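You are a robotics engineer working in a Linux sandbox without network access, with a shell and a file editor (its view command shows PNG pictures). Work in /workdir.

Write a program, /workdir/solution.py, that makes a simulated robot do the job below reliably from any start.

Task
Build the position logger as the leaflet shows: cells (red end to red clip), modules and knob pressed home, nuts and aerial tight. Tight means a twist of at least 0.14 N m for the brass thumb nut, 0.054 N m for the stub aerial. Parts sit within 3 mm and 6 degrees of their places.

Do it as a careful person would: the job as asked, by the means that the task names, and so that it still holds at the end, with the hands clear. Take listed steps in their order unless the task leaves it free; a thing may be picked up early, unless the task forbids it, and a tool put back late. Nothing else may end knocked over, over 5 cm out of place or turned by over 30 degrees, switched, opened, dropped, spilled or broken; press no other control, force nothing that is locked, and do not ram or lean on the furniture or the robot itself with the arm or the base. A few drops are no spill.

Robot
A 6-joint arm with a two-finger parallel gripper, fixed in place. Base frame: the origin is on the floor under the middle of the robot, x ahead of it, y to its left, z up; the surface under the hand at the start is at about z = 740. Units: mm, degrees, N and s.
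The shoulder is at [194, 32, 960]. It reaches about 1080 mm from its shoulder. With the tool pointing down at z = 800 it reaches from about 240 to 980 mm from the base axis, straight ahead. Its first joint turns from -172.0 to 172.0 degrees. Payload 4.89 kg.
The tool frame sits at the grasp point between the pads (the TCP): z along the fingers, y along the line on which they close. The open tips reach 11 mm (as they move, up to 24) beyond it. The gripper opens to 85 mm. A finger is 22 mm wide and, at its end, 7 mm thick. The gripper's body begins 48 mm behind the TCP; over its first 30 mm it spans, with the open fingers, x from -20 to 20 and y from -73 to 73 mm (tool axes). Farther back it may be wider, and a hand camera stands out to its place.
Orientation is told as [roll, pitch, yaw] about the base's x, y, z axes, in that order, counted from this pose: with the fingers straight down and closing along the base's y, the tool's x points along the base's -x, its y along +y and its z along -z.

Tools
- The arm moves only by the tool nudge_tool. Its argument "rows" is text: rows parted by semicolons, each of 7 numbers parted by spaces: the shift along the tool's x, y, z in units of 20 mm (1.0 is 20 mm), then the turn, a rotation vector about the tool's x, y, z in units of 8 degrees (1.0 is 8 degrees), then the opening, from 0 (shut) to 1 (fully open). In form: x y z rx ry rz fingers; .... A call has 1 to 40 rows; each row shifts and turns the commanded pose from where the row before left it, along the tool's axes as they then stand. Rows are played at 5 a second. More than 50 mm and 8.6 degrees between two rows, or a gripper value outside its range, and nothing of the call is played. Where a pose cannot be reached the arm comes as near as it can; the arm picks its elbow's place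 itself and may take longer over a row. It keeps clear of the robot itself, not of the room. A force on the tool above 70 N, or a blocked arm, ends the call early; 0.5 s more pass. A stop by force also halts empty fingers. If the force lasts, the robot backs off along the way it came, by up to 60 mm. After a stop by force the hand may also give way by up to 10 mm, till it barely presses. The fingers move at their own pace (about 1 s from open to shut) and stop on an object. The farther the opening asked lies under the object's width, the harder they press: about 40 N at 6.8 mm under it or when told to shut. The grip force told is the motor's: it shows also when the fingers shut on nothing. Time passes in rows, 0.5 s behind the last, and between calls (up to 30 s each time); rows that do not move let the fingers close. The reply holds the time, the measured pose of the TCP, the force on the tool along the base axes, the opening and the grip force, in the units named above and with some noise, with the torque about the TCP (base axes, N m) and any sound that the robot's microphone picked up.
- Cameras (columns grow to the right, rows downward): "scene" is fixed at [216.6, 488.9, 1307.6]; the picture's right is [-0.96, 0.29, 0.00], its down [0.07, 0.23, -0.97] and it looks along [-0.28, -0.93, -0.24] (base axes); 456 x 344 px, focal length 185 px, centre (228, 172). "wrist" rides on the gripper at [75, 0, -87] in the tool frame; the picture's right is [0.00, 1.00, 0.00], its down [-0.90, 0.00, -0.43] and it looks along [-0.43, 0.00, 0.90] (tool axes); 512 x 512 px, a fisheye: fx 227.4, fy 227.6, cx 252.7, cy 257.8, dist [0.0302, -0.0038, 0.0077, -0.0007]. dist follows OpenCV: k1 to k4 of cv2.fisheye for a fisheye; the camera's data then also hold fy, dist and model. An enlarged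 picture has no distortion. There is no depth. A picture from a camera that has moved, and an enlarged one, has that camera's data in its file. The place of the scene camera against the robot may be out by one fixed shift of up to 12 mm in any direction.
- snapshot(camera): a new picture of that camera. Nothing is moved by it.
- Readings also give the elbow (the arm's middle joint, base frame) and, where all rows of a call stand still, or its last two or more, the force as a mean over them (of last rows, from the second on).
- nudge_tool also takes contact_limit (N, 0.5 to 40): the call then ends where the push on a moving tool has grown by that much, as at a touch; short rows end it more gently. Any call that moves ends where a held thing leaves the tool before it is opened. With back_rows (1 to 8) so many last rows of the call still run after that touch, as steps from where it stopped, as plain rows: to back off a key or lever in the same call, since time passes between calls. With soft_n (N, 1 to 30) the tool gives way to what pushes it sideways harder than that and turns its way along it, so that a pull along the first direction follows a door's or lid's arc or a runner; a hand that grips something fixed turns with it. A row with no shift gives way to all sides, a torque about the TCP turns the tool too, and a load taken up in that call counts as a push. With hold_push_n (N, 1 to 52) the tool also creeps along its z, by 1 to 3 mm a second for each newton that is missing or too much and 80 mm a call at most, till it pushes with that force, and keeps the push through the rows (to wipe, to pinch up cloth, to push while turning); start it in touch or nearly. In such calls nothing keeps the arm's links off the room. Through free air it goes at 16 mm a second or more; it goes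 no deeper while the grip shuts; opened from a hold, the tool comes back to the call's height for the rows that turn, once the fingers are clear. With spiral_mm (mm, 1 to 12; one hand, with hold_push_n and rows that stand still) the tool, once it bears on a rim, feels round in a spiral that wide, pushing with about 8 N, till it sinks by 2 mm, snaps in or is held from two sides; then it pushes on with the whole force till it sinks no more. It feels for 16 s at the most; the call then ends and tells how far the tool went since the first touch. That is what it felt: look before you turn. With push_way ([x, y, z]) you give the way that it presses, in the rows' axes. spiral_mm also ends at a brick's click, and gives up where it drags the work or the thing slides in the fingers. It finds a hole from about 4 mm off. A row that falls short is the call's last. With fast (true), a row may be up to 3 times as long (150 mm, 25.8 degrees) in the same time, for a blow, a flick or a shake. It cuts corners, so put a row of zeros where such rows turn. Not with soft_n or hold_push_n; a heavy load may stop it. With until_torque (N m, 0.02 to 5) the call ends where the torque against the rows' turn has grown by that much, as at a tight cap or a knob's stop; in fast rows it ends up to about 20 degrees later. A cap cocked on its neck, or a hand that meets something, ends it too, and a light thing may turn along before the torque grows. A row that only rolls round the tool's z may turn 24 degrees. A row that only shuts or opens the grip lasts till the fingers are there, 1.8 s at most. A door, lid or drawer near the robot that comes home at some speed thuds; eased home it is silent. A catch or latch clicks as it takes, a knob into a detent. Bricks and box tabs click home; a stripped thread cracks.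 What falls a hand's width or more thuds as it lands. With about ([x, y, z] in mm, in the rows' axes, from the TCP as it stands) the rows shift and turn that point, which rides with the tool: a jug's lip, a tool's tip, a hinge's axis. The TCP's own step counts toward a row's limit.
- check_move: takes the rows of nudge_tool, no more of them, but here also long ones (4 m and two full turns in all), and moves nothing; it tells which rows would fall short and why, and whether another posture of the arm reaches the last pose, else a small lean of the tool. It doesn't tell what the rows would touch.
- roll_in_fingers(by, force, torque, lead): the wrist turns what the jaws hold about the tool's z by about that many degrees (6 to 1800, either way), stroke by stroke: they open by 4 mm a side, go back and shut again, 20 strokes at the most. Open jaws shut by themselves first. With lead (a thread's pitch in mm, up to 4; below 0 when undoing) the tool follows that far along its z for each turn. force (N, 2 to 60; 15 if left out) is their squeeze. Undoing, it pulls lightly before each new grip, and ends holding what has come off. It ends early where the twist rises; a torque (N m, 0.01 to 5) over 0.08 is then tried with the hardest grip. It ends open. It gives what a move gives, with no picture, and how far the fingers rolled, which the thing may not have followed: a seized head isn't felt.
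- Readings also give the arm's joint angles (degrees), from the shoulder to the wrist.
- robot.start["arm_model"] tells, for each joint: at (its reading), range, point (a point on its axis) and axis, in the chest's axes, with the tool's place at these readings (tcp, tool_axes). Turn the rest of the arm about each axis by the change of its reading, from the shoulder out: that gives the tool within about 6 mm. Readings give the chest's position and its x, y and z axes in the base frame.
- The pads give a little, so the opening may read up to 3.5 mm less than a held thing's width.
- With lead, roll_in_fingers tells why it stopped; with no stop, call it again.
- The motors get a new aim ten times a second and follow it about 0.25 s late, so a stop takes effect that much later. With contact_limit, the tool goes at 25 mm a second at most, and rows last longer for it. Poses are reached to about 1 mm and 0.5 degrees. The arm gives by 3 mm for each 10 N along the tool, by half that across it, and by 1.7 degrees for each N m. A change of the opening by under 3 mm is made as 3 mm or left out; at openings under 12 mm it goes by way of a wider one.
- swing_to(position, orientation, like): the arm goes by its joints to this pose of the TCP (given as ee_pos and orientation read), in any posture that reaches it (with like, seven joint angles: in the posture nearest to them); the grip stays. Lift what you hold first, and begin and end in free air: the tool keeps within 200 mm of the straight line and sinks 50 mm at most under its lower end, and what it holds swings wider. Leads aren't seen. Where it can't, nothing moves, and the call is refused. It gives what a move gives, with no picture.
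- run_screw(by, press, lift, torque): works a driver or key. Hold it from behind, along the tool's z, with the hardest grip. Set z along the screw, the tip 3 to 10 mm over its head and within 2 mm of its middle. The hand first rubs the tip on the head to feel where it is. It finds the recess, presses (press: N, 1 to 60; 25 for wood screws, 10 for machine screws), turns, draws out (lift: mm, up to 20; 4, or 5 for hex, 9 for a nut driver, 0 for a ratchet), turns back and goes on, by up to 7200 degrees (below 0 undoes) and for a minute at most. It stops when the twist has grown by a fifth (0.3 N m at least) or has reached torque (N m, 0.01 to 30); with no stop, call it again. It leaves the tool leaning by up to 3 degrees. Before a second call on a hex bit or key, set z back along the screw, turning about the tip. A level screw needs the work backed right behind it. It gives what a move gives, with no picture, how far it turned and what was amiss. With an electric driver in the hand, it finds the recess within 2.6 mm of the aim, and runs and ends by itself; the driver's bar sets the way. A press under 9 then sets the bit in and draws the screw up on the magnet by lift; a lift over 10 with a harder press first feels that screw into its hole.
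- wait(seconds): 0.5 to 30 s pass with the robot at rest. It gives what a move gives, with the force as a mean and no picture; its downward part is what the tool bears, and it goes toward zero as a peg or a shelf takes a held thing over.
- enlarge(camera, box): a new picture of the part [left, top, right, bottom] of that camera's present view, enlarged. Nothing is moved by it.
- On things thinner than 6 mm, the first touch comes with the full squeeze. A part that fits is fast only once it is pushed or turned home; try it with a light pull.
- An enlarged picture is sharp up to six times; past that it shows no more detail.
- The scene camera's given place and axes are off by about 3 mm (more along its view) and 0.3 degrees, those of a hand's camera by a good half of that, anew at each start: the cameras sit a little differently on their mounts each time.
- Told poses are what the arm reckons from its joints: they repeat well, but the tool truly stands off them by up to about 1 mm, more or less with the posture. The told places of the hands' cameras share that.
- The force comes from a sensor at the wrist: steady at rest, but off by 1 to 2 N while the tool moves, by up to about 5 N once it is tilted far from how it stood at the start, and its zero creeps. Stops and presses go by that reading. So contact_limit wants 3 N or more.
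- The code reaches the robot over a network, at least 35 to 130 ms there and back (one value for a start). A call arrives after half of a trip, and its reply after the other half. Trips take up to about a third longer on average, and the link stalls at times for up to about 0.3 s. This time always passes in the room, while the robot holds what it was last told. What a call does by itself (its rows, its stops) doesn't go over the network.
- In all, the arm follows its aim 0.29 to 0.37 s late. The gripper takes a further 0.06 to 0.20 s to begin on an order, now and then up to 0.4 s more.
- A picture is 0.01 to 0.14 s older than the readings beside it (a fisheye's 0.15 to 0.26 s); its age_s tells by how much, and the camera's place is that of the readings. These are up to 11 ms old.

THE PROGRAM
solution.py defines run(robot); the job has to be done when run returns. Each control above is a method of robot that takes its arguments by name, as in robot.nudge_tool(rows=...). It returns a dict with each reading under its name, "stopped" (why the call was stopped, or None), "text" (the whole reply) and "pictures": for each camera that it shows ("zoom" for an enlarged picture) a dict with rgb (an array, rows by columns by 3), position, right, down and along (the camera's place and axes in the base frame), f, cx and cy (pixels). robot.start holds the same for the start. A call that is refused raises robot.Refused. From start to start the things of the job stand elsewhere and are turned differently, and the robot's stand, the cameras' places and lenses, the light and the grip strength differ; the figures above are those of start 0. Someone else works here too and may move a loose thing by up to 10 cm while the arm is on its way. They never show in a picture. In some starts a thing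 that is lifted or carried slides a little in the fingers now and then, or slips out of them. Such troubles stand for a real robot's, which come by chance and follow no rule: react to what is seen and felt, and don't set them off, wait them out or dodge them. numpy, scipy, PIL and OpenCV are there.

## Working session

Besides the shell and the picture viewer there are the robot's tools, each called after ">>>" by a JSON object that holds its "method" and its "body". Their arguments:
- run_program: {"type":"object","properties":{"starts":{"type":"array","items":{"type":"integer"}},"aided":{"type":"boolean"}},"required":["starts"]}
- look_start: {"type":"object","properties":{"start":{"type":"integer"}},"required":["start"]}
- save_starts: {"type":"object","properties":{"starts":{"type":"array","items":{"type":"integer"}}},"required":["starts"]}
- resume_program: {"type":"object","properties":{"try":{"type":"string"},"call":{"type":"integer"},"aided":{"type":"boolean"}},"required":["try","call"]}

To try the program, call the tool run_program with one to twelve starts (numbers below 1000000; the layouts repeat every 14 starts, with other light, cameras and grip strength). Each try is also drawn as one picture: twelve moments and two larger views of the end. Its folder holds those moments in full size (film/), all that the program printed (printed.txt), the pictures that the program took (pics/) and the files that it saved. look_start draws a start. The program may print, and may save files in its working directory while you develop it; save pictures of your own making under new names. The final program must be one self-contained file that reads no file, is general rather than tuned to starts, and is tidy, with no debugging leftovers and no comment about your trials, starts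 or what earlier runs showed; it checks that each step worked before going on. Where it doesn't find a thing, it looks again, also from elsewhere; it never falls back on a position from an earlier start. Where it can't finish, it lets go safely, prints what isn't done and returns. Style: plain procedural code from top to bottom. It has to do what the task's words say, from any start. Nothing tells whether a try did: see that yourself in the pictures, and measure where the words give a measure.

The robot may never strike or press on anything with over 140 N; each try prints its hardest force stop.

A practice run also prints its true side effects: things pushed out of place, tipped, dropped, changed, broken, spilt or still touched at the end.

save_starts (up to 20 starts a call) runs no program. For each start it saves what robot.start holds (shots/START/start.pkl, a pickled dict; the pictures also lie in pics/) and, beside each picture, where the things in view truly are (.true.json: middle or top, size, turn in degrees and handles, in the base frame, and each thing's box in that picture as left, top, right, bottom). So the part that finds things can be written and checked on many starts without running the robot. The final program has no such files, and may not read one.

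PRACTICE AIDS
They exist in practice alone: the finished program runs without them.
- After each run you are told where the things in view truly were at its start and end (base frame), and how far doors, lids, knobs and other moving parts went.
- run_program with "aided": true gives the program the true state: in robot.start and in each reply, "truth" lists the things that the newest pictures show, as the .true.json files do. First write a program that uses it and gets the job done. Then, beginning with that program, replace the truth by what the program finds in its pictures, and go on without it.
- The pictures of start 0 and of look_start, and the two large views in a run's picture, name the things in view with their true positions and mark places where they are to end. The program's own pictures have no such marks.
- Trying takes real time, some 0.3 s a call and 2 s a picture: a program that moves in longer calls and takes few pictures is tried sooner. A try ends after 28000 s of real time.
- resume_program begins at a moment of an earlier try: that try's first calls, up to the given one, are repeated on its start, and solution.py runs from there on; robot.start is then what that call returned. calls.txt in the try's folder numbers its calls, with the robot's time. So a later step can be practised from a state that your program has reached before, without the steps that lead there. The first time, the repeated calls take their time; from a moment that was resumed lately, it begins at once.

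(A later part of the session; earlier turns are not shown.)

```bash
cd /workdir && sed -n 420,900p solution.py
```

```text
    rgb = sample(view["colours"], pixels)

    whole = view["colours"][::4, ::4]
    far = np.linalg.norm(np.moveaxis(np.mgrid[:512:4, :512:4][::-1], 0, -1) - project(view, middle), axis=-1)
    around = whole[far > min((model.radius + 2) * view["f"] / distance, 230)]
    hues = chroma(around)
    bare = (around.max(-1) > 95) & (np.minimum(np.linalg.norm(hues, axis=-1), np.linalg.norm(hues - TABLE_HUE, axis=-1)) < 0.3)
    background, ground = (colour_table(np.concatenate([c, c, c * 0.75, c * 0.5]), 0.7) + 3e-6
                          for c in (around, np.r_[around[bare], [[150, 150, 150]]]))
    bins = colour_bins(rgb)
    likelihoods = [np.mean([S.paints[p] for p in mix.split()], 0) for mix in model.paints]
    ratios = [np.maximum(like / background, np.minimum(like / ground, 3)) for like in likelihoods]
    layers = [np.clip(np.log(ratio + 0.1), -2, 2.5).astype(np.float32)[bins] for ratio in ratios]

    logs = cv2.GaussianBlur(np.log(rgb + 30), (0, 0), 0.8)
    gx, gy = (cv2.Sobel(logs, cv2.CV_32F, *order) / 8 for order in ((1, 0), (0, 1)))
    cos, sin = (gx * gx - gy * gy).sum(-1), (2 * gx * gy).sum(-1)
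    power = np.hypot(cos, sin) + 1e-9
    strength = power / (cv2.dilate(power, np.ones((5, 5))) + 0.002)
    layers += [cos / power * strength, sin / power * strength]
    solid = cv2.erode(valid.astype(np.uint8), np.ones((5, 5)))
    return types.SimpleNamespace(eye=view["eye"], axes=axes, f=distance / step, step=step, size=len(offsets),
                                 layers=np.array(layers) * solid, cover=valid.mean())


def blurred(patch, blur):
    """The patch's layers as one flat array, softened over blur mm."""
    layers = np.array([cv2.GaussianBlur(layer, (0, 0), blur / patch.step) for layer in patch.layers])
    layers[-2:] *= np.hypot(1, blur / patch.step)
    layers[-2:] /= np.maximum(np.hypot(*layers[-2:]), 1)
    return layers.ravel()


def scorer(model, patches, blur, thin, near=None):
    """A function that scores many poses of the model's middle against the patches.

    It uses one in thin of the samples. With near, they show as they do in that pose."""
    maps = [blurred(patch, blur) for patch in patches]
    exact = [near and visible(model, unit(patch.eye - near[1]) @ near[0]) for patch in patches]

    def score(axes, middles, parts=False):
        total = np.zeros((4, len(axes)))
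        for patch, flat, seen in zip(patches, maps, exact):
            if seen:
                faces, edges = (np.flatnonzero(weights)[::thin] for weights in seen)
                face_weights, edge_weights = seen[0][faces], seen[1][edges]
            else:
                faces = edges = slice(None, None, thin)
                sight = (np.einsum("hi,hij->hj", patch.eye - middles, axes) @ model.sights.T).argmax(1)
                face_weights, edge_weights = model.faces_seen[:, faces][sight], model.edges_seen[:, edges][sight]
            turn = (patch.axes @ axes).astype(np.float32).transpose(1, 0, 2)
            shift = ((middles - patch.eye) @ patch.axes.T).astype(np.float32).T[..., None]

            def spots(points):
                x, y, z = turn @ (points - model.middle).T.astype(np.float32) + shift
                column, row = (np.clip(a / z * np.float32(patch.f) + patch.size / 2, 0, patch.size - 1).astype(np.int32) for a in (x, y))
                return row * patch.size + column

            area = patch.size**2
            total[0] += (flat[spots(model.points[faces]) + model.paint[faces] * area] * face_weights).sum(1)
            tx, ty = turn[:2] @ model.tangents[edges].T.astype(np.float32)
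            at = spots(model.edges[edges]) + len(model.paints) * area
            match = (flat[at] * (ty * ty - tx * tx) - flat[at + area] * 2 * tx * ty) / (tx * tx + ty * ty + 1e-6)
            total[1] += (match * edge_weights).sum(1)
            total[2] += face_weights.sum(-1)
            total[3] += edge_weights.sum(-1)
        return total if parts else (total[0] + 4 * (total[1] - 0.25 * total[3])) * thin / len(patches)

    return score


def climb(model, score, axes, middles, spread, rounds, children, freedom=np.eye(6)):
    """Improves many poses at once by trying small random changes along the rows of freedom."""
    rng = np.random.default_rng(len(axes))
    best = score(axes, middles)
    for size in np.geomspace(spread, spread / 3, rounds):
        steps = rng.normal(size=(len(axes), children, len(freedom))) * size @ freedom
        turns = Rotation.from_rotvec(steps[..., 3:].reshape(-1, 3) * 1.5 / model.radius).as_matrix()
        new_axes = turns.reshape(len(axes), children, 3, 3) @ axes[:, None]
        new_middles = middles[:, None] + steps[..., :3]
        scores = score(new_axes.reshape(-1, 3, 3), new_middles.reshape(-1, 3)).reshape(len(axes), children)
        pick = np.arange(len(axes)), scores.argmax(1)
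        gain = scores[pick] > best
        axes = np.where(gain[:, None, None], new_axes[pick], axes)
        middles = np.where(gain[:, None], new_middles[pick], middles)
        best = np.maximum(best, scores[pick])
    order = np.argsort(-best)
    return axes[order], middles[order], best[order]


def distinct(model, axes, middles, count):
    """The first count poses that differ from each other."""
    kept = []
    columns = slice(2, 3) if model.round else slice(0, 3)
    for i in range(len(axes)):
        if all(abs(axes[i] - axes[j])[:, columns].max() > 0.25 or np.linalg.norm(middles[i] - middles[j]) > 4 for j in kept):
            kept.append(i)
        if len(kept) == count:
            break
    return axes[kept], middles[kept]


def polish(model, patches, axes, middle, freedom=np.eye(6)):
    """The exact pose near a rough one, by a cloud of trials that shrinks round the best."""
    rng = np.random.default_rng(1)
    spread = np.eye(len(freedom)) * 0.6
    for blur, thin in ((0.6, 3), (0.3, 2)):
        score = scorer(model, patches, blur, thin, (axes, middle))
        for _ in range(7):
            trials = rng.normal(size=(90, len(freedom))) @ spread
            steps = trials @ freedom
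            turns = Rotation.from_rotvec(steps[:, 3:] * 1.5 / model.radius).as_matrix()
            best = np.argsort(-score(turns @ axes, middle + steps[:, :3]))[:15]
            step = steps[best].mean(0)
            axes, middle = Rotation.from_rotvec(step[3:] * 1.5 / model.radius).as_matrix() @ axes, middle + step[:3]
            spread = np.linalg.cholesky(0.6 * trials[best].T @ trials[best] / 15 + 0.3 * spread.T @ spread).T
    score = scorer(model, patches, 0.3, 1, (axes, middle))
    colour, edge, area, length = score(axes[None], middle[None], True)[:, 0]
    return types.SimpleNamespace(axes=axes, middle=middle, origin=middle - axes @ model.middle, colour=colour / area,
                                 edge=edge / length, score=score(axes[None], middle[None])[0])


def frames(ups):
    """Rotations whose z axes are ups, with level y axes."""
    level = unit(np.cross(Z, ups) + 1e-6 * Y)
    return np.stack([np.cross(level, ups), level, ups], -1)


def resting(model, score):
    """The score with a penalty for poses that sink into the ground or float above it."""
    def total(axes, middles):
        corners = (model.corners[::1 + 2 * model.round] - model.middle) @ axes.transpose(0, 2, 1) + middles[:, None]
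        sunk, afloat = (height_over(heights, corners).min(1) for heights in S.support)
        return score(axes, middles) - 20 * np.maximum(-sunk - 1.5, 0) - 8 * np.clip(afloat - 1.5, 0, 5)

    return total


def face_the_dot(pose, views):
    """Turns the receiver, whose top is otherwise square, so that its solder dot is in its place."""
    disc = np.array([[1.5 + x, 1 + y, 16.1] for x in np.linspace(-1.2, 1.2, 13) for y in np.linspace(-1.2, 1.2, 13) if np.hypot(x, y) < 1.25])
    twins = pose.axes @ rot(Z, [0, 90, 180, 270])
    spots = disc @ twins.transpose(0, 2, 1) + pose.origin
    contrast = sum(sample(view["rgb"].mean(-1), project(view, spots)).std(1) for view in views)
    pose.axes = twins[contrast.argmax()]
    pose.lead = 100 * (contrast.max() / np.sort(contrast)[-2] - 1)


def measure(kind, views, middle, thorough=True):
    """The pose of a part of this kind near middle that suits the views best."""
    model = S.models[kind]
    patches = [evidence(view, model, middle, model.radius + 14) for view in views]
    axes = frames(directions(200 if model.round else 110))
    if not model.round:
        axes = (axes[:, None] @ rot(Z, np.arange(0, 360, 15))).reshape(-1, 3, 3)

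    grid = middle + np.mgrid[-10:11:2, -10:11:2, -10:11:2].reshape(3, -1).T
    weight = 0
    for patch in patches:
        like = cv2.GaussianBlur(np.maximum(patch.layers[:-2].max(0), 0), (0, 0), model.radius / 2.5 / patch.step)
        local = (grid - patch.eye) @ patch.axes.T
        weight = weight + sample(like, local[:, :2] / local[:, 2:] * patch.f + patch.size // 2)
    starts = np.array([grid[weight.argmax()], middle])
    if model.round:
        starts = np.r_[starts, starts[0] + 4 * directions(12), starts[0] + model.radius / 2 * directions(8)]
    sights = (np.einsum("vi,hij->hvj", [unit(p.eye - middle) for p in patches], axes) @ model.sights.T).argmax(-1)
    centres = model.faces_seen @ (model.points - model.middle) / model.faces_seen.sum(1, keepdims=True)
    middles = (starts[:, None] - np.einsum("hij,hj->hi", axes, centres[sights].mean(1))).reshape(-1, 3)
    axes = np.tile(axes, (len(starts), 1, 1))

    score = resting(model, scorer(model, patches, 1.5, len(model.points) // 150 | 1))
    order = np.argsort(-score(axes, middles))[:160 if thorough else 50]
    axes, middles, _ = climb(model, score, axes[order], middles[order], 2.0, 7, 8)
    score = resting(model, scorer(model, patches, 0.8, len(model.points) // 300 | 1))
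    axes, middles, _ = climb(model, score, *distinct(model, axes, middles, 16 if thorough else 6), 1.2, 8, 20)
    if model.round:
        twins, pivot = rot(X, [0, 180]), model.middle
    else:
        twins, pivot = np.r_[rot(Z, [0, 90, 180, 270]), rot(Z, [0, 90, 180, 270]) @ rot(X, 180)], 11.2 * Z
    shifts = (twins - np.eye(3)) @ (model.middle - pivot) @ axes[0].T
    axes, middles = np.r_[axes[:4], axes[0] @ twins], np.r_[middles[:4], middles[0] + shifts]
    axes, middles, _ = climb(model, score, axes, middles, 0.8, 6, 20)
    poses = [polish(model, patches, *pose) for pose in zip(*distinct(model, axes, middles, 4 if thorough else 1))]
    for pose in poses:
        pose.score += resting(model, lambda *_: 0)(pose.axes[None], pose.middle[None])[0]
    poses.sort(key=lambda pose: -pose.score)
    rivals = [p.score for p in poses if abs(p.axes - poses[0].axes)[:, 2 if model.round else 0].max() > 0.6]
    poses[0].kind, poses[0].lead = kind, poses[0].score - max(rivals, default=0)
    if kind == "receiver" and poses[0].axes[2, 2] > 0.9:
        face_the_dot(poses[0], views)
    return poses[0]




def refine(kind, views, axes, middle, freedom=np.eye(6), masked=True):
    """The pose of a part that is known to stand within a few mm of this one."""
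    model = S.models[kind]
    patches = [evidence(view, model, middle, model.radius + 12, masked) for view in views]
    score = scorer(model, patches, 1.0, len(model.points) // 400 | 1)
    found = climb(model, score, np.tile(axes, (10, 1, 1)), np.tile(middle, (10, 1)), 2.5, 8, 16, freedom)
    pose = polish(model, patches, found[0][0], found[1][0], freedom)
    pose.kind = kind
    return pose


def placed(kind, axes, origin):
    return types.SimpleNamespace(kind=kind, axes=axes, origin=origin, middle=origin + axes @ S.models[kind].middle)


def convincing(pose):
    return pose.edge > 0.36 and pose.colour > 0.1 and pose.score > 150


# ---------------------------------------------------------------- the arm
class Trouble(Exception):
    """A step did not go as meant."""


class OutOfReach(Trouble):
    """The arm cannot get to a pose."""


SHOULDER = np.array([60.0, 0, 960])
UPPER_ARM, FOREARM, SIDE_STEP, WRIST, TOOL = 425, 392, 134, 100, 242
JOINT_RANGES = np.array([[-165, -90, 10, -60, 20, -168], [165, 108, 156, 268, 160, 168]])
DOWN = np.diag([-1.0, 1, -1])
CAMERA, CAMERA_LEAN = np.array([75.1, 0, -87.33]), 25.5
FULL_OPENING, PLAY, TIGHT_PLAY = 85, 8, 4.5
# Points on a finger: along the tool's x, back from the tip, its thickness there, and how far through that.
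FINGER = np.array([(x, 0, 7, through) for x in np.linspace(-11, 11, 7) for through in (0.1, 0.55, 1)]
                  + [(x, back, thick, through) for back, thick in ((4, 7), (9, 7), (15, 10), (22, 13), (30, 15), (39, 23), (48, 31))
                     for x in (-11, 0, 11) for through in (0.1, 0.55, 1)])
BODY = np.array([(x, y, -48) for x in (-20, 0, 20) for y in np.linspace(-73, 73, 9)]
                + [(x, y, z) for x in (-38, 38) for y in (-42, -20, 0, 20, 42) for z in (-70, -100, -140)]
                + [CAMERA + back + 35 * d for back in (0, np.array([15, 0, -32])) for d in directions(24)])


def posture(points, axes):
    """Joint angles for poses of the tool (NaN out of reach), and the middles of the wrist's joints."""
    along = axes[..., 2]
    outer = points - TOOL * along - SHOULDER
    with np.errstate(invalid="ignore"):
        swing = np.arctan2(outer[..., 1], outer[..., 0]) - np.arcsin(SIDE_STEP / np.hypot(outer[..., 0], outer[..., 1]))
        ahead = np.stack([np.cos(swing), np.sin(swing), 0 * swing], -1)
        side = np.cross(Z, ahead)
        link = unit(np.cross(side, along))
        inner = outer + WRIST * link
        far, high = (inner * ahead).sum(-1), inner[..., 2]
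        elbow = np.arccos((far**2 + high**2 - UPPER_ARM**2 - FOREARM**2) / (2 * UPPER_ARM * FOREARM))
        lift = np.arctan2(far, high) - np.arctan2(FOREARM * np.sin(elbow), UPPER_ARM + FOREARM * np.cos(elbow))
        bend = lift + elbow - np.arctan2(link[..., 2], -(link * ahead).sum(-1))
        roll = np.arctan2((np.cross(link, axes[..., 0]) * along).sum(-1), (link * axes[..., 0]).sum(-1))
        joints = np.stack([swing, lift, elbow, bend, np.arccos((along * side).sum(-1)), roll], -1)
    return np.degrees(joints), np.nan_to_num(np.stack([outer, inner, inner - SIDE_STEP * side], -2)) + SHOULDER


def axes_at(joints):
    swing, lift, elbow, bend, tilt, roll = np.moveaxis(joints, -1, 0)
    return rot(Z, swing) @ rot(Y, lift + elbow - bend) @ rot(-X, tilt) @ rot(Y, roll) @ np.array([-X, Z, Y])


def reachable(points, axes):
    """Whether the arm gets there, and a little higher, with its wrist clear of the room and of itself."""
    joints, wrist = posture(points, axes)
    good = ((joints > JOINT_RANGES[0]) & (joints < JOINT_RANGES[1])).all(-1) & (posture(points + 60 * Z, axes)[0][..., 2] > 5)
    good &= np.hypot(*np.moveaxis(wrist[..., 0, :2] - SHOULDER[:2], -1, 0)) > 270
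    for refused in S.out_of_reach:
        good &= (abs(joints - refused) > [7, 10, 10, 15, 12, 50]).any(-1)
    return good & ((wrist[..., 2] > 860) & (height_over(S.wide_heights, wrist) > 70) & (on_board(wrist)[..., 1] < 210)).all(-1)


def effort(points, axes):
    """How far the joints have to turn to get there."""
    return np.nan_to_num(abs(posture(points, axes)[0] - posture(S.point, S.axes)[0]).max(-1), nan=360)


def fingertip(gap):
    """How far the tips stand beyond the TCP."""
    return np.sqrt(57.15**2 - (gap / 2 - 4.9)**2) - 32.85


def finger_points(width, play=PLAY, samples=FINGER):
    """Points on both fingers in the tool's frame, as they open and shut round a thing that wide."""
    width = np.asarray(width, float)[..., None]
    x, back, thick, through = samples.T
    x, y, z = np.broadcast_arrays(x, width / 2 + through * (thick + play / 2), fingertip(width) - back)
    return np.concatenate([np.stack([x, y, z], -1), np.stack([x, -y, z], -1)], -2)


def lowest_over(heights, shape, points, axes):
    return height_over(heights, shape @ np.swapaxes(axes, -1, -2) + points[..., None, :]).min(-1)


def clearance(points, axes, width):
    return np.minimum(lowest_over(S.near_heights, finger_points(width), points, axes),
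                      lowest_over(S.wide_heights, BODY, points, axes) - 2)


def tight_clearance(points, axes, width):
    return np.minimum(lowest_over(S.heights, finger_points(width, TIGHT_PLAY), points, axes),
                      lowest_over(S.wide_heights, BODY, points, axes))


def act(control, **arguments):
    """Calls a control of the robot, keeps its readings and notices a part that is lost."""
    try:
        reply = getattr(S.robot, control)(**arguments)
    except S.robot.Refused as refusal:
        S.point, S.axes = measured()
        raise Trouble(f"the robot refused: {refusal}")
    if "ee_pos" in reply:
        S.reading = reply
        S.snapped |= "snap" in reply["text"]
        if reply["stopped"]:
            S.point, S.axes = measured()
        if S.held and reply["finger_gap"] < S.held.width - 6:
            S.held, S.survey_due = None, True
            raise Trouble("the part left the fingers")
    return reply


def measured():
    return np.array(S.reading["ee_pos"]), tool_axes(S.reading["orientation"])


def rows_through(poses):
    """The rows that lead from the commanded pose through these, at the present opening."""
    rows = []
    for (start, before), (end, after) in zip([(S.point, S.axes)] + poses, poses):
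        turn = Rotation.from_matrix(before.T @ after).as_rotvec(degrees=True)
        rows.append(" ".join(f"{value:.5f}" for value in (*(end - start) @ before / 20, *turn / 8, S.opening / FULL_OPENING)))
    return "; ".join(rows)


def play(poses, **options):
    """Plays one row for each pose; returns why they were stopped, if they were."""
    rows = rows_through(poses)
    S.point, S.axes = poses[-1]
    reply = act("nudge_tool", rows=rows, **options)
    short = re.search(r"out of reach.*?row (\d+)", reply["text"])
    if short and not reply["stopped"]:
        S.point, S.axes = poses[int(short[1]) - 1]
        S.out_of_reach.append(posture(S.point, S.axes)[0])
        act("nudge_tool", rows=rows_through(in_steps([measured()], 45) + [measured()]))
        S.point, S.axes = measured()
        raise OutOfReach("the arm fell short")
    if reply["stopped"] and not options:
        S.out_of_reach.append(posture(*poses[-1])[0])
        raise Trouble(reply["stopped"])
    return reply["stopped"]


def in_steps(poses, step):
    """Poses at most step mm and one row's turn apart that lead through these."""
    steps = []
    for (start, before), (end, after) in zip([(S.point, S.axes)] + poses, poses):
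        turn = Rotation.from_matrix(before.T @ after).as_rotvec()
        count = int(np.ceil(max(np.linalg.norm(end - start) / step, np.degrees(np.linalg.norm(turn)) / 8.3) - 0.001))
        steps += [(start + (end - start) * share, before @ Rotation.from_rotvec(turn * share).as_matrix())
                  for share in np.arange(1, count + 1) / count]
    return steps


def follow(poses, step, still=0, **options):
    """Moves the tool through the poses; returns why it was stopped, if it was."""
    steps = in_steps(poses, step) + poses[-1:] * still
    for first in range(0, len(steps), 40):
        stopped = play(steps[first:first + 40], **options)
        if stopped:
            return stopped


def shift(by, step):
    follow([(S.point + by, S.axes)], step)


def set_opening(opening):
    S.opening = min(opening, FULL_OPENING)
    play([(S.point, S.axes)] * 2)


def route(point, axes, opening, bulge):
    """A way to the pose over everything between, bulging outward; it ends as much above the pose as is needed to be clear."""
    start, end = posture(S.point, S.axes)[0], posture(point, axes)[0]
    count = int(max((np.linalg.norm(point - S.point) + 2 * bulge) / travel_step(), np.nan_to_num(abs(end - start)).max() / 8)) + 2
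    share = np.linspace(0, 1, count)[:, None]
    points = S.point + (point - S.point) * share
    points += bulge * np.sin(np.pi * share) * unit((points - SHOULDER) * [1, 1, 0])
    if np.isnan(start + end).any():
        turns = S.axes @ Rotation.from_rotvec(Rotation.from_matrix(S.axes.T @ axes).as_rotvec() * share).as_matrix()
    else:
        turns = axes_at(start + (end - start) * share)
    gap = S.reading["finger_gap"]
    shape = np.r_[finger_points(np.linspace(gap, gap if S.held else opening, 3)).reshape(-1, 3), BODY]
    if S.held:
        shape = np.r_[shape, S.models[S.held.kind].edges[::5] @ S.held.axes.T + S.held.origin]
    floor = TRAY + 20 if np.linalg.norm((point - S.point)[:2]) + bulge > 50 else TABLE
    lift = np.maximum(10 - lowest_over(np.maximum(S.wide_heights, floor), shape, points, turns), 0)
    lift[1:-1] = ndimage.maximum_filter1d(lift, 5)[1:-1]
    lift[[0, -1]] = np.maximum(lift[[0, -1]], np.minimum(lift[[1, -2]], 60)) if count > 2 else lift.max()
    return list(zip(points + lift[:, None] * Z, turns))


def travel_step():
    return 30 if S.held else 44


def travel(point, axes, opening=None):
    """Goes to the pose, or above it, by the first route that the robot finds within its reach."""
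    opening = S.opening if opening is None else opening
    for bulge in (0, 90, 180):
        poses = route(point, axes, opening, bulge)
        verdict = act("check_move", rows=rows_through(poses[::-(len(poses) // 40 + 1)][::-1]))["text"]
        if "fall short" not in verdict:
            break
    else:
        S.out_of_reach.append(posture(point, axes)[0])
        raise OutOfReach("the arm finds no way there")
    if opening != S.opening:
        follow(poses[:1], 20)
    S.opening = opening
    follow(poses, travel_step() + 1, still=3)
    S.point, S.axes = measured()


def approach(point, axes, step, limit):
    """Goes slowly to a pose close by, on through stops that do not recur; returns how far it stays from the pose."""
    for again in (False, True, True, True):
        before = measured()[0]
        if not follow([(point, axes)], step, contact_limit=limit) or np.linalg.norm(S.point - point) < 2.2:
            break
        if again and np.linalg.norm(S.point - before) < 1:
            break
    return np.linalg.norm(S.point - point)


def trim(point, axes, step=8):
    """Goes to a pose close by, and makes up for what the arm falls short of it."""
    follow([(point, axes)], step, still=2)
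    for _ in range(3):
        at, turned = measured()
        if np.linalg.norm(at - point) < 0.4 and abs(turned - axes).max() < 0.006:
            break
        S.point, S.axes = point + 0.85 * (at - point), turned
        follow([(point, axes)], step, still=2)


def touch_down(point, axes):
    """Sinks to just under the pose, or till it bears; returns how far above the pose that is."""
    approach(point - 1.5 * Z, axes, 1.5, 4)
    return measured()[0][2] - point[2]


def push(force, rows=8, **options):
    """Presses along the tool with that force."""
    play([(S.point, S.axes)] * rows, hold_push_n=force, **options)
    S.point, S.axes = measured()


def zoom(pixel, half):
    left, top = np.round(np.clip(pixel - half, 0, 511 - 2 * half)).astype(int).tolist()
    return act("enlarge", camera="wrist", box=[left, top, left + 2 * half, top + 2 * half])["pictures"]["zoom"]


def look(target, distance, side, lean, field, raised=0):
    """An enlarged picture of target, field mm to each side, from as near the asked side and lean as the arm gets."""
    more_lean, swing, back = np.mgrid[-35:50:5, -90:91:15, 0:180:12].reshape(3, -1)
    axes = rot(Z, side + swing) @ rot(Y, CAMERA_LEAN - lean - more_lean) @ DOWN
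    points = target - axes @ CAMERA - axes @ rot(Y, -CAMERA_LEAN) @ Z * (distance + back)[:, None]
    clear = (points[:, 2] > 842) & (clearance(points, axes, FULL_OPENING) > 16)
    for _ in range(8):
        good = clear & reachable(points, axes)
        if not good.any():
            break
        best = np.where(good, np.maximum(more_lean, -1.5 * more_lean) + 0.4 * abs(swing) + 0.12 * back, np.inf).argmin()
        with suppress(OutOfReach):
            travel(points[best], axes[best], FULL_OPENING)
            half = int(S.lens["f"] * np.arctan(field / (distance + back[best]))) + 1
            return zoom(np.array([S.lens["cx"], S.lens["cy"] - raised]), half)
    raise OutOfReach("the arm finds no view of the place")
```

```bash
cd /workdir && sed -n 900,1300p solution.py
```

```text
    raise OutOfReach("the arm finds no view of the place")


def close_views(middle, field=40, distance=210):
    outward = heading(middle - SHOULDER)
    sides = [(outward - 45, 35), (outward, 5), (outward + 45, 35)]
    if np.sin(np.radians(heading(-S.axes[:, 0]) - outward)) > 0:
        sides.reverse()
    return [calibrated(look(middle, distance, side, lean, field)) for side, lean in sides]


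# ---------------------------------------------------------------- finding the board and the loose parts
PICTURE_LEVEL = np.where(rectangle(*TRAY_OUTLINE), TRAY, TABLE) + 3
# Aim u, v, side and lean of the views that calibrate the camera.
BOARD_VIEWS = ((0, -15, 0, 0), (0, -15, -80, 25), (-90, -15, 0, 12), (0, -15, 0, 35),
               (0, -90, 0, 12), (90, -15, 0, 12), (0, -15, 80, 25), (0, -15, 150, 10))


def sight_board():
    """The board's rough place, from one clear picture or two that agree. Till then the hand only turns on the spot."""
    sightings = []
    for roll in (None, 80, 160, -80, -160):
        if roll:
            joints = posture(S.point, S.axes)[0]
            rolled = posture(S.point, axes_at(np.r_[joints[0], 0, 90, 90, 90, roll]))[0]
            follow([(S.point, axes_at(between)) for between in np.linspace(joints, rolled, 41)[1:]], 45, 4)
        for camera in ("wrist",) if roll else ("wrist", "scene"):
            picture = act("snapshot", camera=camera)["pictures"][camera]
            score, x, y, _ = match_board(calibrated(picture), SHOULDER, 1100, 6, range(0, 360, 15))
            if score > 0.62 or any(score + other > 0.9 and np.hypot(x - ox, y - oy) < 50 for other, ox, oy in sightings):
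                return x, y
            sightings.append((score, x, y))
    raise Trouble("the board is not in sight")


def locate_board():
    """Finds the board, and calibrates the hand's camera on it."""
    x, y = sight_board()
    set_board(x, y, 0, heading(np.array([x, y]) - SHOULDER[:2]) - 90)
    view = calibrated(look(world(0, -30, TRAY), 380, S.board[3] + 90, 15, 330))
    score, x, y, yaw = match_board(view, (x, y), 120, 3, range(0, 360, 6))
    if score < 0.5:
        raise Trouble("the board is not where it seemed to be")
    set_board(x, y, 0, yaw)
    pictures = [look(world(u, v, BOARD), 270, yaw + 90 + side, lean, 135, 10) for u, v, side, lean in BOARD_VIEWS]
    view = calibrated(pictures[0])
    _, x, y, yaw = match_board(view, (x, y), 15, 1.5, yaw + np.arange(-6, 6.1))
    set_board(x, y, 0, yaw)
    share = fit_board(pictures)
    if share < 0.3:
        raise Trouble("the board's printed frames do not show clearly")
    tray = sample(view["rgb"], project(view, world(*np.mgrid[-20:130:3, -130:-90:3], TRAY)))
    grey = np.median(tray.reshape(-1, 3), 0)
    S.white_balance = grey.mean() / grey
    return True


def flattened(view):
    """The view laid onto the height maps' grid: its chromas and brightness, and where it is valid."""
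    pixels = project(view, world(GRID_U, GRID_V, PICTURE_LEVEL))
    rgb = cv2.GaussianBlur(sample(balanced(view["rgb"]), pixels), (0, 0), 0.7)
    valid = clear_of_fingers(view, pixels) & (GRID_V > TABLE_FRONT + 5)
    return np.dstack([chroma(rgb), np.log(rgb.max(-1) + 20)]), valid


def foreground(looks, valid):
    """Where something other than the table, the tray and its holders shows."""
    tray = rectangle(*TRAY_OUTLINE)
    hue, light = looks[..., :2], looks[..., 2]
    coloured, dark = np.ones_like(valid), light < 4.5
    for area, usual, spread in ((tray, (0, 0), 0.19), (~tray, TABLE_HUE, 0.22)):
        alike = valid & area & (np.linalg.norm(hue - usual, axis=-1) < 0.25) & (light > 4.7)
        usual = np.median(hue[alike], 0) if alike.sum() > 500 else usual
        coloured &= (np.linalg.norm(hue - usual, axis=-1) > spread) | ~grown(area, 6)
    black = dark & (np.linalg.norm(hue, axis=-1) < 0.45)
    bright = (light - cv2.medianBlur((light * 40).astype(np.uint8), 31) / 40 > 0.17) & ~grown(~valid, 8)
    found = (coloured | black | bright) & valid & ~S.board_area & ~(dark & grown((S.kit > TRAY) & tray, 5))
    rim = grown(tray, 9) & grown(~tray, 13)
    return np.where(rim, grown(~grown(~(grown(found, 1)), 4), 3), found)


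def outline_in(view, part):
    """The cells of the grid that a part hides in this view."""
    eye, corners = on_board(view["eye"]), on_board(S.models[part.kind].corners @ part.axes.T + part.origin)
    shadows = [eye + (corners - eye) * (eye[2] - level) / (eye[2] - corners[:, 2:]) for level in (TABLE, TRAY + 3)]
    hull = cv2.convexHull(np.column_stack(cells_of(np.concatenate(shadows))[::-1]).astype(np.int32))
    return grown(cv2.fillConvexPoly(np.zeros(GRID_U.shape, np.uint8), hull, 1), 5) > 0


def spots_in(tile):
    """The patches of a tile's foreground, each with how unfit it is to aim at and its middle."""
    solid = cv2.morphologyEx(tile.found.astype(np.uint8), cv2.MORPH_CLOSE, np.ones((3, 3)))
    solid = cv2.morphologyEx(solid, cv2.MORPH_OPEN, np.ones((3, 3)))
    count, labels, stats, middles = cv2.connectedComponentsWithStats(solid)
    cut = np.unique(labels[tile.rim])
    spots = []
    for i in range(1, count):
        if 40 < stats[i, cv2.CC_STAT_AREA] < 4000:
            u, v = middles[i] - [460, 400]
            foot = world(u, v, PICTURE_LEVEL[cells_of(np.array([u, v]))])
            sight = unit(tile.view["eye"] - foot)
            ray = foot + np.arange(60)[:, None] * sight
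            unfit = angle(sight, Z) + 50 * (i in cut) + 1500 / stats[i, cv2.CC_STAT_AREA]
            spots.append((unfit, ray[(height_over(S.support[0], ray) > 7).argmax()]))
    return spots


def take_tile(u, v):
    """A view of the table round a place, laid onto the grid, and its looks."""
    view = calibrated(look(world(u, v, TRAY), 290, S.board[3] + 90, 12, 137, 25))
    looks, valid = flattened(view)
    return types.SimpleNamespace(view=view, valid=valid, found=foreground(looks, valid), rim=grown(~valid, 2)), looks


def board_tile():
    """A tile whose foreground is what has come onto the board since the last part was fitted."""
    (tile, looks), square = take_tile(0, -10), np.ones((3, 3))
    before = S.board_looks = looks if S.board_looks is None else S.board_looks
    change = np.maximum(looks - cv2.dilate(before, square), cv2.erode(before, square) - looks).max(-1)
    tile.found = (change > 0.2) & tile.valid & grown(S.board_area, 15)
    return tile


def clutter_heights(tiles):
    """Slopes that rise over the big things beside the tray, and over what was not seen behind it."""
    seen = np.any([tile.valid for tile in tiles], 0)
    big = np.any([grown(~grown(~tile.found, 14), 18) & tile.found for tile in tiles], 0) & ~rectangle(*TRAY_OUTLINE)
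    unknown = ~seen & ((GRID_V > LEAFLET_FOOT) | (GRID_U > 340) & (GRID_V > 0))
    strays = np.any([tile.found for tile in tiles], 0)
    labels = cv2.connectedComponents((strays | unknown).astype(np.uint8))[1]
    area = np.isin(labels, np.unique(labels[unknown | big])) & (labels > 0)
    depth = cv2.distanceTransform(area.astype(np.uint8), cv2.DIST_L2, 5)
    return np.where(area, np.minimum(TABLE + 15 + 1.2 * depth, np.where(GRID_U > 340, 800, 1020)), 0).astype(np.float32)


def handle_of(cover):
    return placed("handle", cover.axes, cover.origin + cover.axes @ [*HANDLE, 0])


def measure_cover(handle):
    """The cover's pose, given its handle's: wide views tell which way round it lies, and how it is turned."""
    views = close_views(handle.middle, 150, 290)
    planar = np.eye(6)[[0, 1, 2, 5]]
    level = rot(Z, heading(handle.axes[:, 0])) if handle.axes[2, 2] > 0.998 else handle.axes
    twins = [refine("cover", views, turn, handle.middle - turn @ [*HANDLE, 0], planar) for turn in (level, level @ rot(Z, 180))]
    cover = max(twins, key=lambda pose: pose.edge)
    origin = handle.middle - cover.axes @ (S.models["handle"].middle + [*HANDLE, 0])
    return placed("cover", cover.axes, origin) if cover.edge > 0.18 else None


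def identify(middle, kinds, thorough):
    """Looks closely at a place; returns the part of one of these kinds that lies there, if any."""
    views = close_views(middle, 44 if len(kinds) > 1 or kinds[0] in ("cell", "aerial", "cover") else 40)
    poses = [measure("handle" if kind == "cover" else kind, views, middle, thorough) for kind in kinds]
    pose = max(poses, key=lambda pose: pose.score)
    if not convincing(pose):
        return None
    if pose.kind == "handle":
        return measure_cover(pose)
    return pose


def is_new(part):
    return part and all(np.linalg.norm(part.middle - other.middle) > 7 for other in S.loose + S.fitted)


def missing_kinds():
    have = [part.kind for part in S.loose + S.fitted]
    return [kind for kind in dict.fromkeys(S.kinds) if have.count(kind) < S.kinds.count(kind)]


def survey():
    """Looks over the board, the tray and the table round it until every part is known.

    A second pass looks from other places, and at what lies on the loose cover as well."""
    for second, (columns, rows) in enumerate(((range(-220, 341, 140), (-200, -65, 70)), (range(-330, 421, 125), (110, -10, -130, -230)))):
        board, tiles = board_tile(), []
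        for u, v in [(u, v) for i, v in enumerate(rows) for u in columns[::(-1)**i]]:
            with suppress(OutOfReach):
                tiles.append(take_tile(u, v)[0])
        S.loose = [part for part in S.loose if any((tile.found & outline_in(tile.view, part)).sum() > 40 for tile in tiles + [board])]
        explained, tried = S.loose + S.fitted, []
        while True:
            for part in explained:
                shape = handle_of(part) if second and part.kind == "cover" else part
                for tile in tiles + [board] * any(part is other for other in S.loose):
                    tile.found &= ~outline_in(tile.view, shape)
            spots = [(unfit, middle) for tile in tiles + [board] for unfit, middle in spots_in(tile)
                     if all(np.linalg.norm(middle - other) > 12 for other in tried)]
            if not spots or not missing_kinds() or len(tried) > 40:
                break
            tried.append(min(spots, key=lambda spot: spot[0])[1])
            explained = []
            with suppress(OutOfReach):
                part = identify(tried[-1], missing_kinds(), False)
                explained = [part] if is_new(part) else []
            S.loose += explained
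        S.clutter = clutter_heights(tiles)
        update_heights()
        if not missing_kinds():
            break
    S.survey_due = False


def aim_at(part):
    return handle_of(part).middle + 6 * Z if part.kind == "cover" else part.middle


def find(kind, seat):
    """A loose part of this kind, freshly measured: one at the seat, last moved or on the board, else an upright one near it."""
    for _ in range(3):
        if S.survey_due:
            survey()
        S.survey_due = True
        known = [part for part in S.loose if part.kind == kind]
        if not known:
            continue
        old = min(known, key=lambda part: (np.linalg.norm(part.middle - world(*seat)) > 60, part is not S.last_moved,
                                           not S.board_area[cells_of(on_board(part.middle))], part.axes[2, 2] < 0.9,
                                           np.linalg.norm(part.middle - S.board_origin)))
        part = identify(aim_at(old), [kind], True)
        if part and np.linalg.norm(part.middle - old.middle) > 12:
            part = identify(aim_at(part), [kind], True)
        S.loose = [other for other in S.loose if other is not old]
        if is_new(part):
            S.loose.append(part)
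            S.survey_due = False
            update_heights()
            return part
    raise Trouble(f"no {kind} was found")


# ---------------------------------------------------------------- planning a grasp
# Diameter, and the stretch of its axis, by which a round part is held.
ROUND_GRIPS = {"cell": (18.3, 20, 44), "pillar": (10.5, 0, 24), "nut": (19.1, 5, 14), "knob": (17.2, 0, 16), "aerial": (13.3, 0, 24)}
# How far the tips reach past the middle of that stretch when the part goes to its seat, the first choice first.
SEATING_DEPTHS = {"cell": (6, 4), "pillar": (3, -2), "nut": (5, 3), "knob": (3.5, 0), "aerial": (7.5, 5), "cover": (8, 6)}
SKEWS = [(a, b) for a in (-20, -10, 0, 10, 20) for b in (-20, -10, 0, 10, 20) if np.hypot(a, b) < 23]


def grip_lines(kind, seating):
    """The ways to close on a part: direction, width, middle and half of the line that the pads bear on, cost."""
    if kind == "cover":
        return [(way, 14, np.array([*HANDLE, 19]), 27 * X, 0) for way in (Y, -Y)]
    if kind in PADS:
        _, _, width, depth, _ = PADS[kind]
        return ([(way, depth, 11.15 * Z, width / 2 * X, 0) for way in (Y, -Y)]
                + [(way, width, 11.15 * Z, depth / 2 * Y, 2 if seating else 0.3) for way in (X, -X)]
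                + [(way, PLUGS[kind], 5 * Z, 4 * Z, 1.5) for way in (X, -X) if not seating])
    diameter, low, high = ROUND_GRIPS[kind]
    lines = [(way, diameter, (low + high) / 2 * Z, (high - low) / 2 * Z, 0) for way in rot(Z, np.arange(0, 360, 15)) @ Y]
    by_the_ends = not seating and kind in ("pillar", "nut", "knob")
    return lines + [(way, high, high / 2 * Z, 4 * X, 3) for way in (Z, -Z)] * by_the_ends


def chosen(grasps, which):
    return types.SimpleNamespace(**{name: values[which] for name, values in vars(grasps).items()})


def way_out(axes):
    """The most upward direction in the plane of the pads."""
    return unit(Z - axes[..., 1] * axes[..., 2:, 1])


def grasps_along(part, grip_line, skew, pitch, depth, aside):
    """Grasps on one grip line: pitched about the closing direction, reaching past its middle, and set off to the side.

    axes and point are the tool's pose in the part's frame once it is held. With a skew the
    fingers meet the part at that slant, and turn it as they shut."""
    closing, width, middle, half, cost = grip_line
    along = rot(closing, pitch) @ (-Z if abs(closing[2]) < 0.5 else X)
    across = np.cross(closing, along)
    slant = Rotation.from_rotvec(skew[0] * unit(half) + skew[1] * np.cross(closing, unit(half)), degrees=True).as_matrix()
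    lean, slope = angle(along @ (part.axes @ slant).T, -Z), abs((part.axes @ slant @ closing)[2])
    lines = (np.linspace(-1, 1, 21)[:, None] * half + np.array([closing, -closing])[:, None] * width / 2) @ slant
    overlap = np.where(abs(lines @ across.T - aside) < 10, depth - lines @ along.T, 0)
    covered = (overlap > 0.8).mean(1).min(0) * 2 * np.linalg.norm(half)
    cost += (lean / 35)**2 + 12 * slope**2 + abs(aside) / 5 + (depth.max() - depth) / 8 + np.hypot(*skew) / 6
    cost += np.maximum(14 - covered, 0) / 4 + 3 * np.maximum(2.8 - overlap.max(1).min(0), 0)
    keep = (lean < 64) & (slope < 0.62) & (covered > 4)
    if width == PLUGS.get(part.kind):
        deepest = middle[2] + along[:, 2] * depth + across[:, 2] * aside + 11 * abs(across[:, 2])
        keep &= (along[:, 2] > 0) & (deepest < 9.3)
    axes = np.stack([across, np.broadcast_to(closing, along.shape), along], -1)[keep]
    offset = (along * (depth - fingertip(width))[:, None] + across * aside[:, None])[keep]
    span = max(width, 2 * abs(lines @ closing).max())
    grasps = types.SimpleNamespace(axes=axes, point=middle + offset, cost=cost[keep], tool_axes=part.axes @ slant @ axes,
                                   tool_point=part.origin + (middle + offset @ slant.T) @ part.axes.T,
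                                   width=np.full(len(axes), float(width)), span=np.full(len(axes), float(span)))
    tips = finger_points(span, TIGHT_PLAY, FINGER[[0, 20]])
    grasps = chosen(grasps, lowest_over(S.heights, tips, grasps.tool_point, grasps.tool_axes) > 0)
    return chosen(grasps, reachable(grasps.tool_point, grasps.tool_axes))


def room_round(grasps):
    """The clearance of the grasps with the usual and with the least opening, and whether anything stands close by."""
    points, axes, span = grasps.tool_point, grasps.tool_axes, grasps.span
    rooms = [np.minimum(gauge(points, axes, span), gauge(points + 10 * way_out(axes), axes, span)) for gauge in (clearance, tight_clearance)]
    return *rooms, lowest_over(S.wide_heights, finger_points(span), points, axes) < 0


def possible_grasps(part, seating, skews=((0, 0),)):
    """The grasps by which a part can be taken where it lies, the best first."""
    if seating:
        pitches = (-90, 90) if part.kind == "cell" else (0,)
        depths, shifts = SEATING_DEPTHS.get(part.kind, (7.2, 5.2, 3.3)), (0, -4, 4) if part.kind in (*PADS, "cell") else (0,)
    else:
        pitches, depths, shifts = np.arange(0, 360, 7.5), (7, 5, 3, 2, 1, 0, -1, -3, -5, -7), np.arange(-12, 13, 3)
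    choices = [grid.ravel() for grid in np.meshgrid(pitches, depths, shifts)]
    update_heights(without=part)
    families = [vars(grasps_along(part, line, skew, *choices)) for line in grip_lines(part.kind, seating) for skew in skews]
    grasps = types.SimpleNamespace(**{name: np.concatenate([family[name] for family in families]) for name in families[0]})
    grasps = chosen(grasps, np.argsort(grasps.cost)[:20000])
    points, axes = grasps.tool_point, grasps.tool_axes
    room, tight, crowded = np.hstack([room_round(chosen(grasps, batch)) for batch in np.array_split(np.arange(len(points)), 20)])
    grasps.opening = grasps.span + np.where(room > 0, PLAY, TIGHT_PLAY)
    grasps.cost += 4 * (room <= 0) + np.maximum(2.5 - np.where(room > 0, room, tight), 0) + 0.6 * crowded + effort(points, axes) / 250
    for point, turned in S.failed_grasps:
        grasps.cost += 8 * np.exp(-np.sum((points - point)**2, 1) / 200 - np.sum((axes - turned)**2, (1, 2)) / 0.3)
    update_heights()
    order = np.argsort(grasps.cost)
    return chosen(grasps, order[room[order] > 0.8] if seating else order[tight[order] > 0])


def plan_seating(part, seat):
    """A grasp, and the tool's pose at the seat, that put the part in with the tool upright; None if there is none."""
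    if part.kind not in ("cell", "cover") and angle(part.axes[:, 2], Z) > 12:
        return None
    turns = rot(Z, np.arange(0, 360, 15) if part.kind in ROUND_GRIPS else [0])
    goals = S.board_axes @ rot(Y, 90 * (part.kind == "cell")) @ turns
    grasps = possible_grasps(part, True)
    which, goal = np.nonzero((goals[None] @ grasps.axes[:, None])[..., 2, 2] < -0.999)
    grasps = chosen(grasps, which)
    points, axes = world(*seat) + np.einsum("nij,nj->ni", goals[goal], grasps.point), goals[goal] @ grasps.axes
    update_heights(without=part)
    good = reachable(points, axes) & (clearance(points, axes, grasps.width) > 1)
    crowded = lowest_over(S.wide_heights, finger_points(grasps.width), points, axes) < 0
    update_heights()
    if not good.any():
        return None
    best = np.where(good, grasps.cost + 0.4 * crowded + abs(posture(points, axes)[0][:, 5]) / 150, np.inf).argmin()
    return chosen(grasps, best), points[best], axes[best]


def free_spots():
    """A few open places on the tray, well within reach."""
    room = cv2.distanceTransform((S.near_heights == TRAY).astype(np.uint8) & rectangle(0, -55, 590, 270), cv2.DIST_L2, 5)
    reach = np.linalg.norm(world(GRID_U, GRID_V, 0)[..., :2] - SHOULDER[:2], axis=-1)
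    merit = np.minimum(room, 36) - abs(reach - 650) / 40 - np.maximum(reach - 800, 0) / 4 - 100 * (room < 14)
    spots = []
    for _ in range(6):
        cell = np.unravel_index(merit.argmax(), merit.shape)
        spots.append(world(GRID_U[cell], GRID_V[cell], TRAY))
        merit[np.hypot(GRID_U - GRID_U[cell], GRID_V - GRID_V[cell]) < 45] = -np.inf
    return np.array(spots)


def plan_setting_down(kind, grasps):
    """The grasp, and the tool's pose at a free spot, that leave the part as nearly upright as can be; and their cost.

    A module that lay on its face is let go on its edge, a few mm up if the fingers need the room, to tip onto its plug."""
    model, leans = S.models[kind], np.arange(-60, 61, 7.5)
    level = rot(Y, leans) @ DOWN
    ups = np.einsum("gij,lj->gli", grasps.axes, level[:, 2])
    tcp_height = np.einsum("gli,gi->gl", ups, grasps.point) - (ups @ model.corners.T).min(-1)
    room = tcp_height + np.minimum((finger_points(grasps.width) @ level[:, 2].T).min(1), (BODY @ level[:, 2].T).min(0) - 2)
    tilt = abs(angle(ups, Z) - 90 * (kind == "cell"))
    cost = np.interp(tilt, [0, 7.5, 16, 30, 82, 90, 100, 120, 180], [0, 2.5, 5, 14, 16, 18, 26, 32, 50]) + grasps.cost[:, None]
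    drop = np.maximum(1.6 - room, 0) * ((tilt > 60) & (room > -8) & (kind in PADS))
    cost += (leans / 35)**2 + np.maximum(3 - room, 0) / 2 + 1000 * (room + drop < 1.3)
    spots, yaws = free_spots(), rot(Z, np.arange(0, 360, 15))
    rank, yaw = (grid.ravel() for grid in np.mgrid[:len(spots), :len(yaws)])
    for g, lean in zip(*np.unravel_index(np.argsort(cost, axis=None)[:400], cost.shape)):
        grasp, axes = chosen(grasps, g), yaws[yaw] @ level[lean]
        points = spots[rank] + axes @ ((grasp.point - model.middle) @ grasp.axes)
        points[:, 2] = spots[0, 2] + tcp_height[g, lean] + drop[g, lean]
        good = reachable(points, axes) & (clearance(points, axes, grasp.width) > 1)
        if good.any():
            joints = posture(points, axes)[0]
            outward = (axes @ grasp.axes[2] * unit((points - SHOULDER) * [1, 1, 0])).sum(1)
            awkward = 25 * rank + abs(joints[:, 5]) / 3 + abs(joints[:, 4] - 90) / 3 + 150 * abs(outward + 0.2) * (tilt[g, lean] > 25)
            best = np.where(good, awkward, np.inf).argmin()
            return cost[g, lean], grasp, points[best], axes[best]
    return None


def tidied(part):
    """The part's pose with a slight tilt taken as none, and a round part's y axis level."""
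    axes = part.axes
    if part.kind == "pillar" and axes[2, 2] < 0:
        axes = axes @ rot(X, 180)
    if angle(axes[:, 2], Z) < 4:
        axes = rot(Z, heading(axes[:, 0]))
    if part.kind in ROUND_GRIPS:
        axes = frames(axes[:, 2])
    model = S.models[part.kind]
    sunk = -height_over(S.support[0], (model.corners - model.middle) @ axes.T + part.middle).min()
    part.middle = part.middle + np.clip(sunk, 0, 2) * Z
    part.axes, part.origin = axes, part.middle - axes @ model.middle
    return part
```

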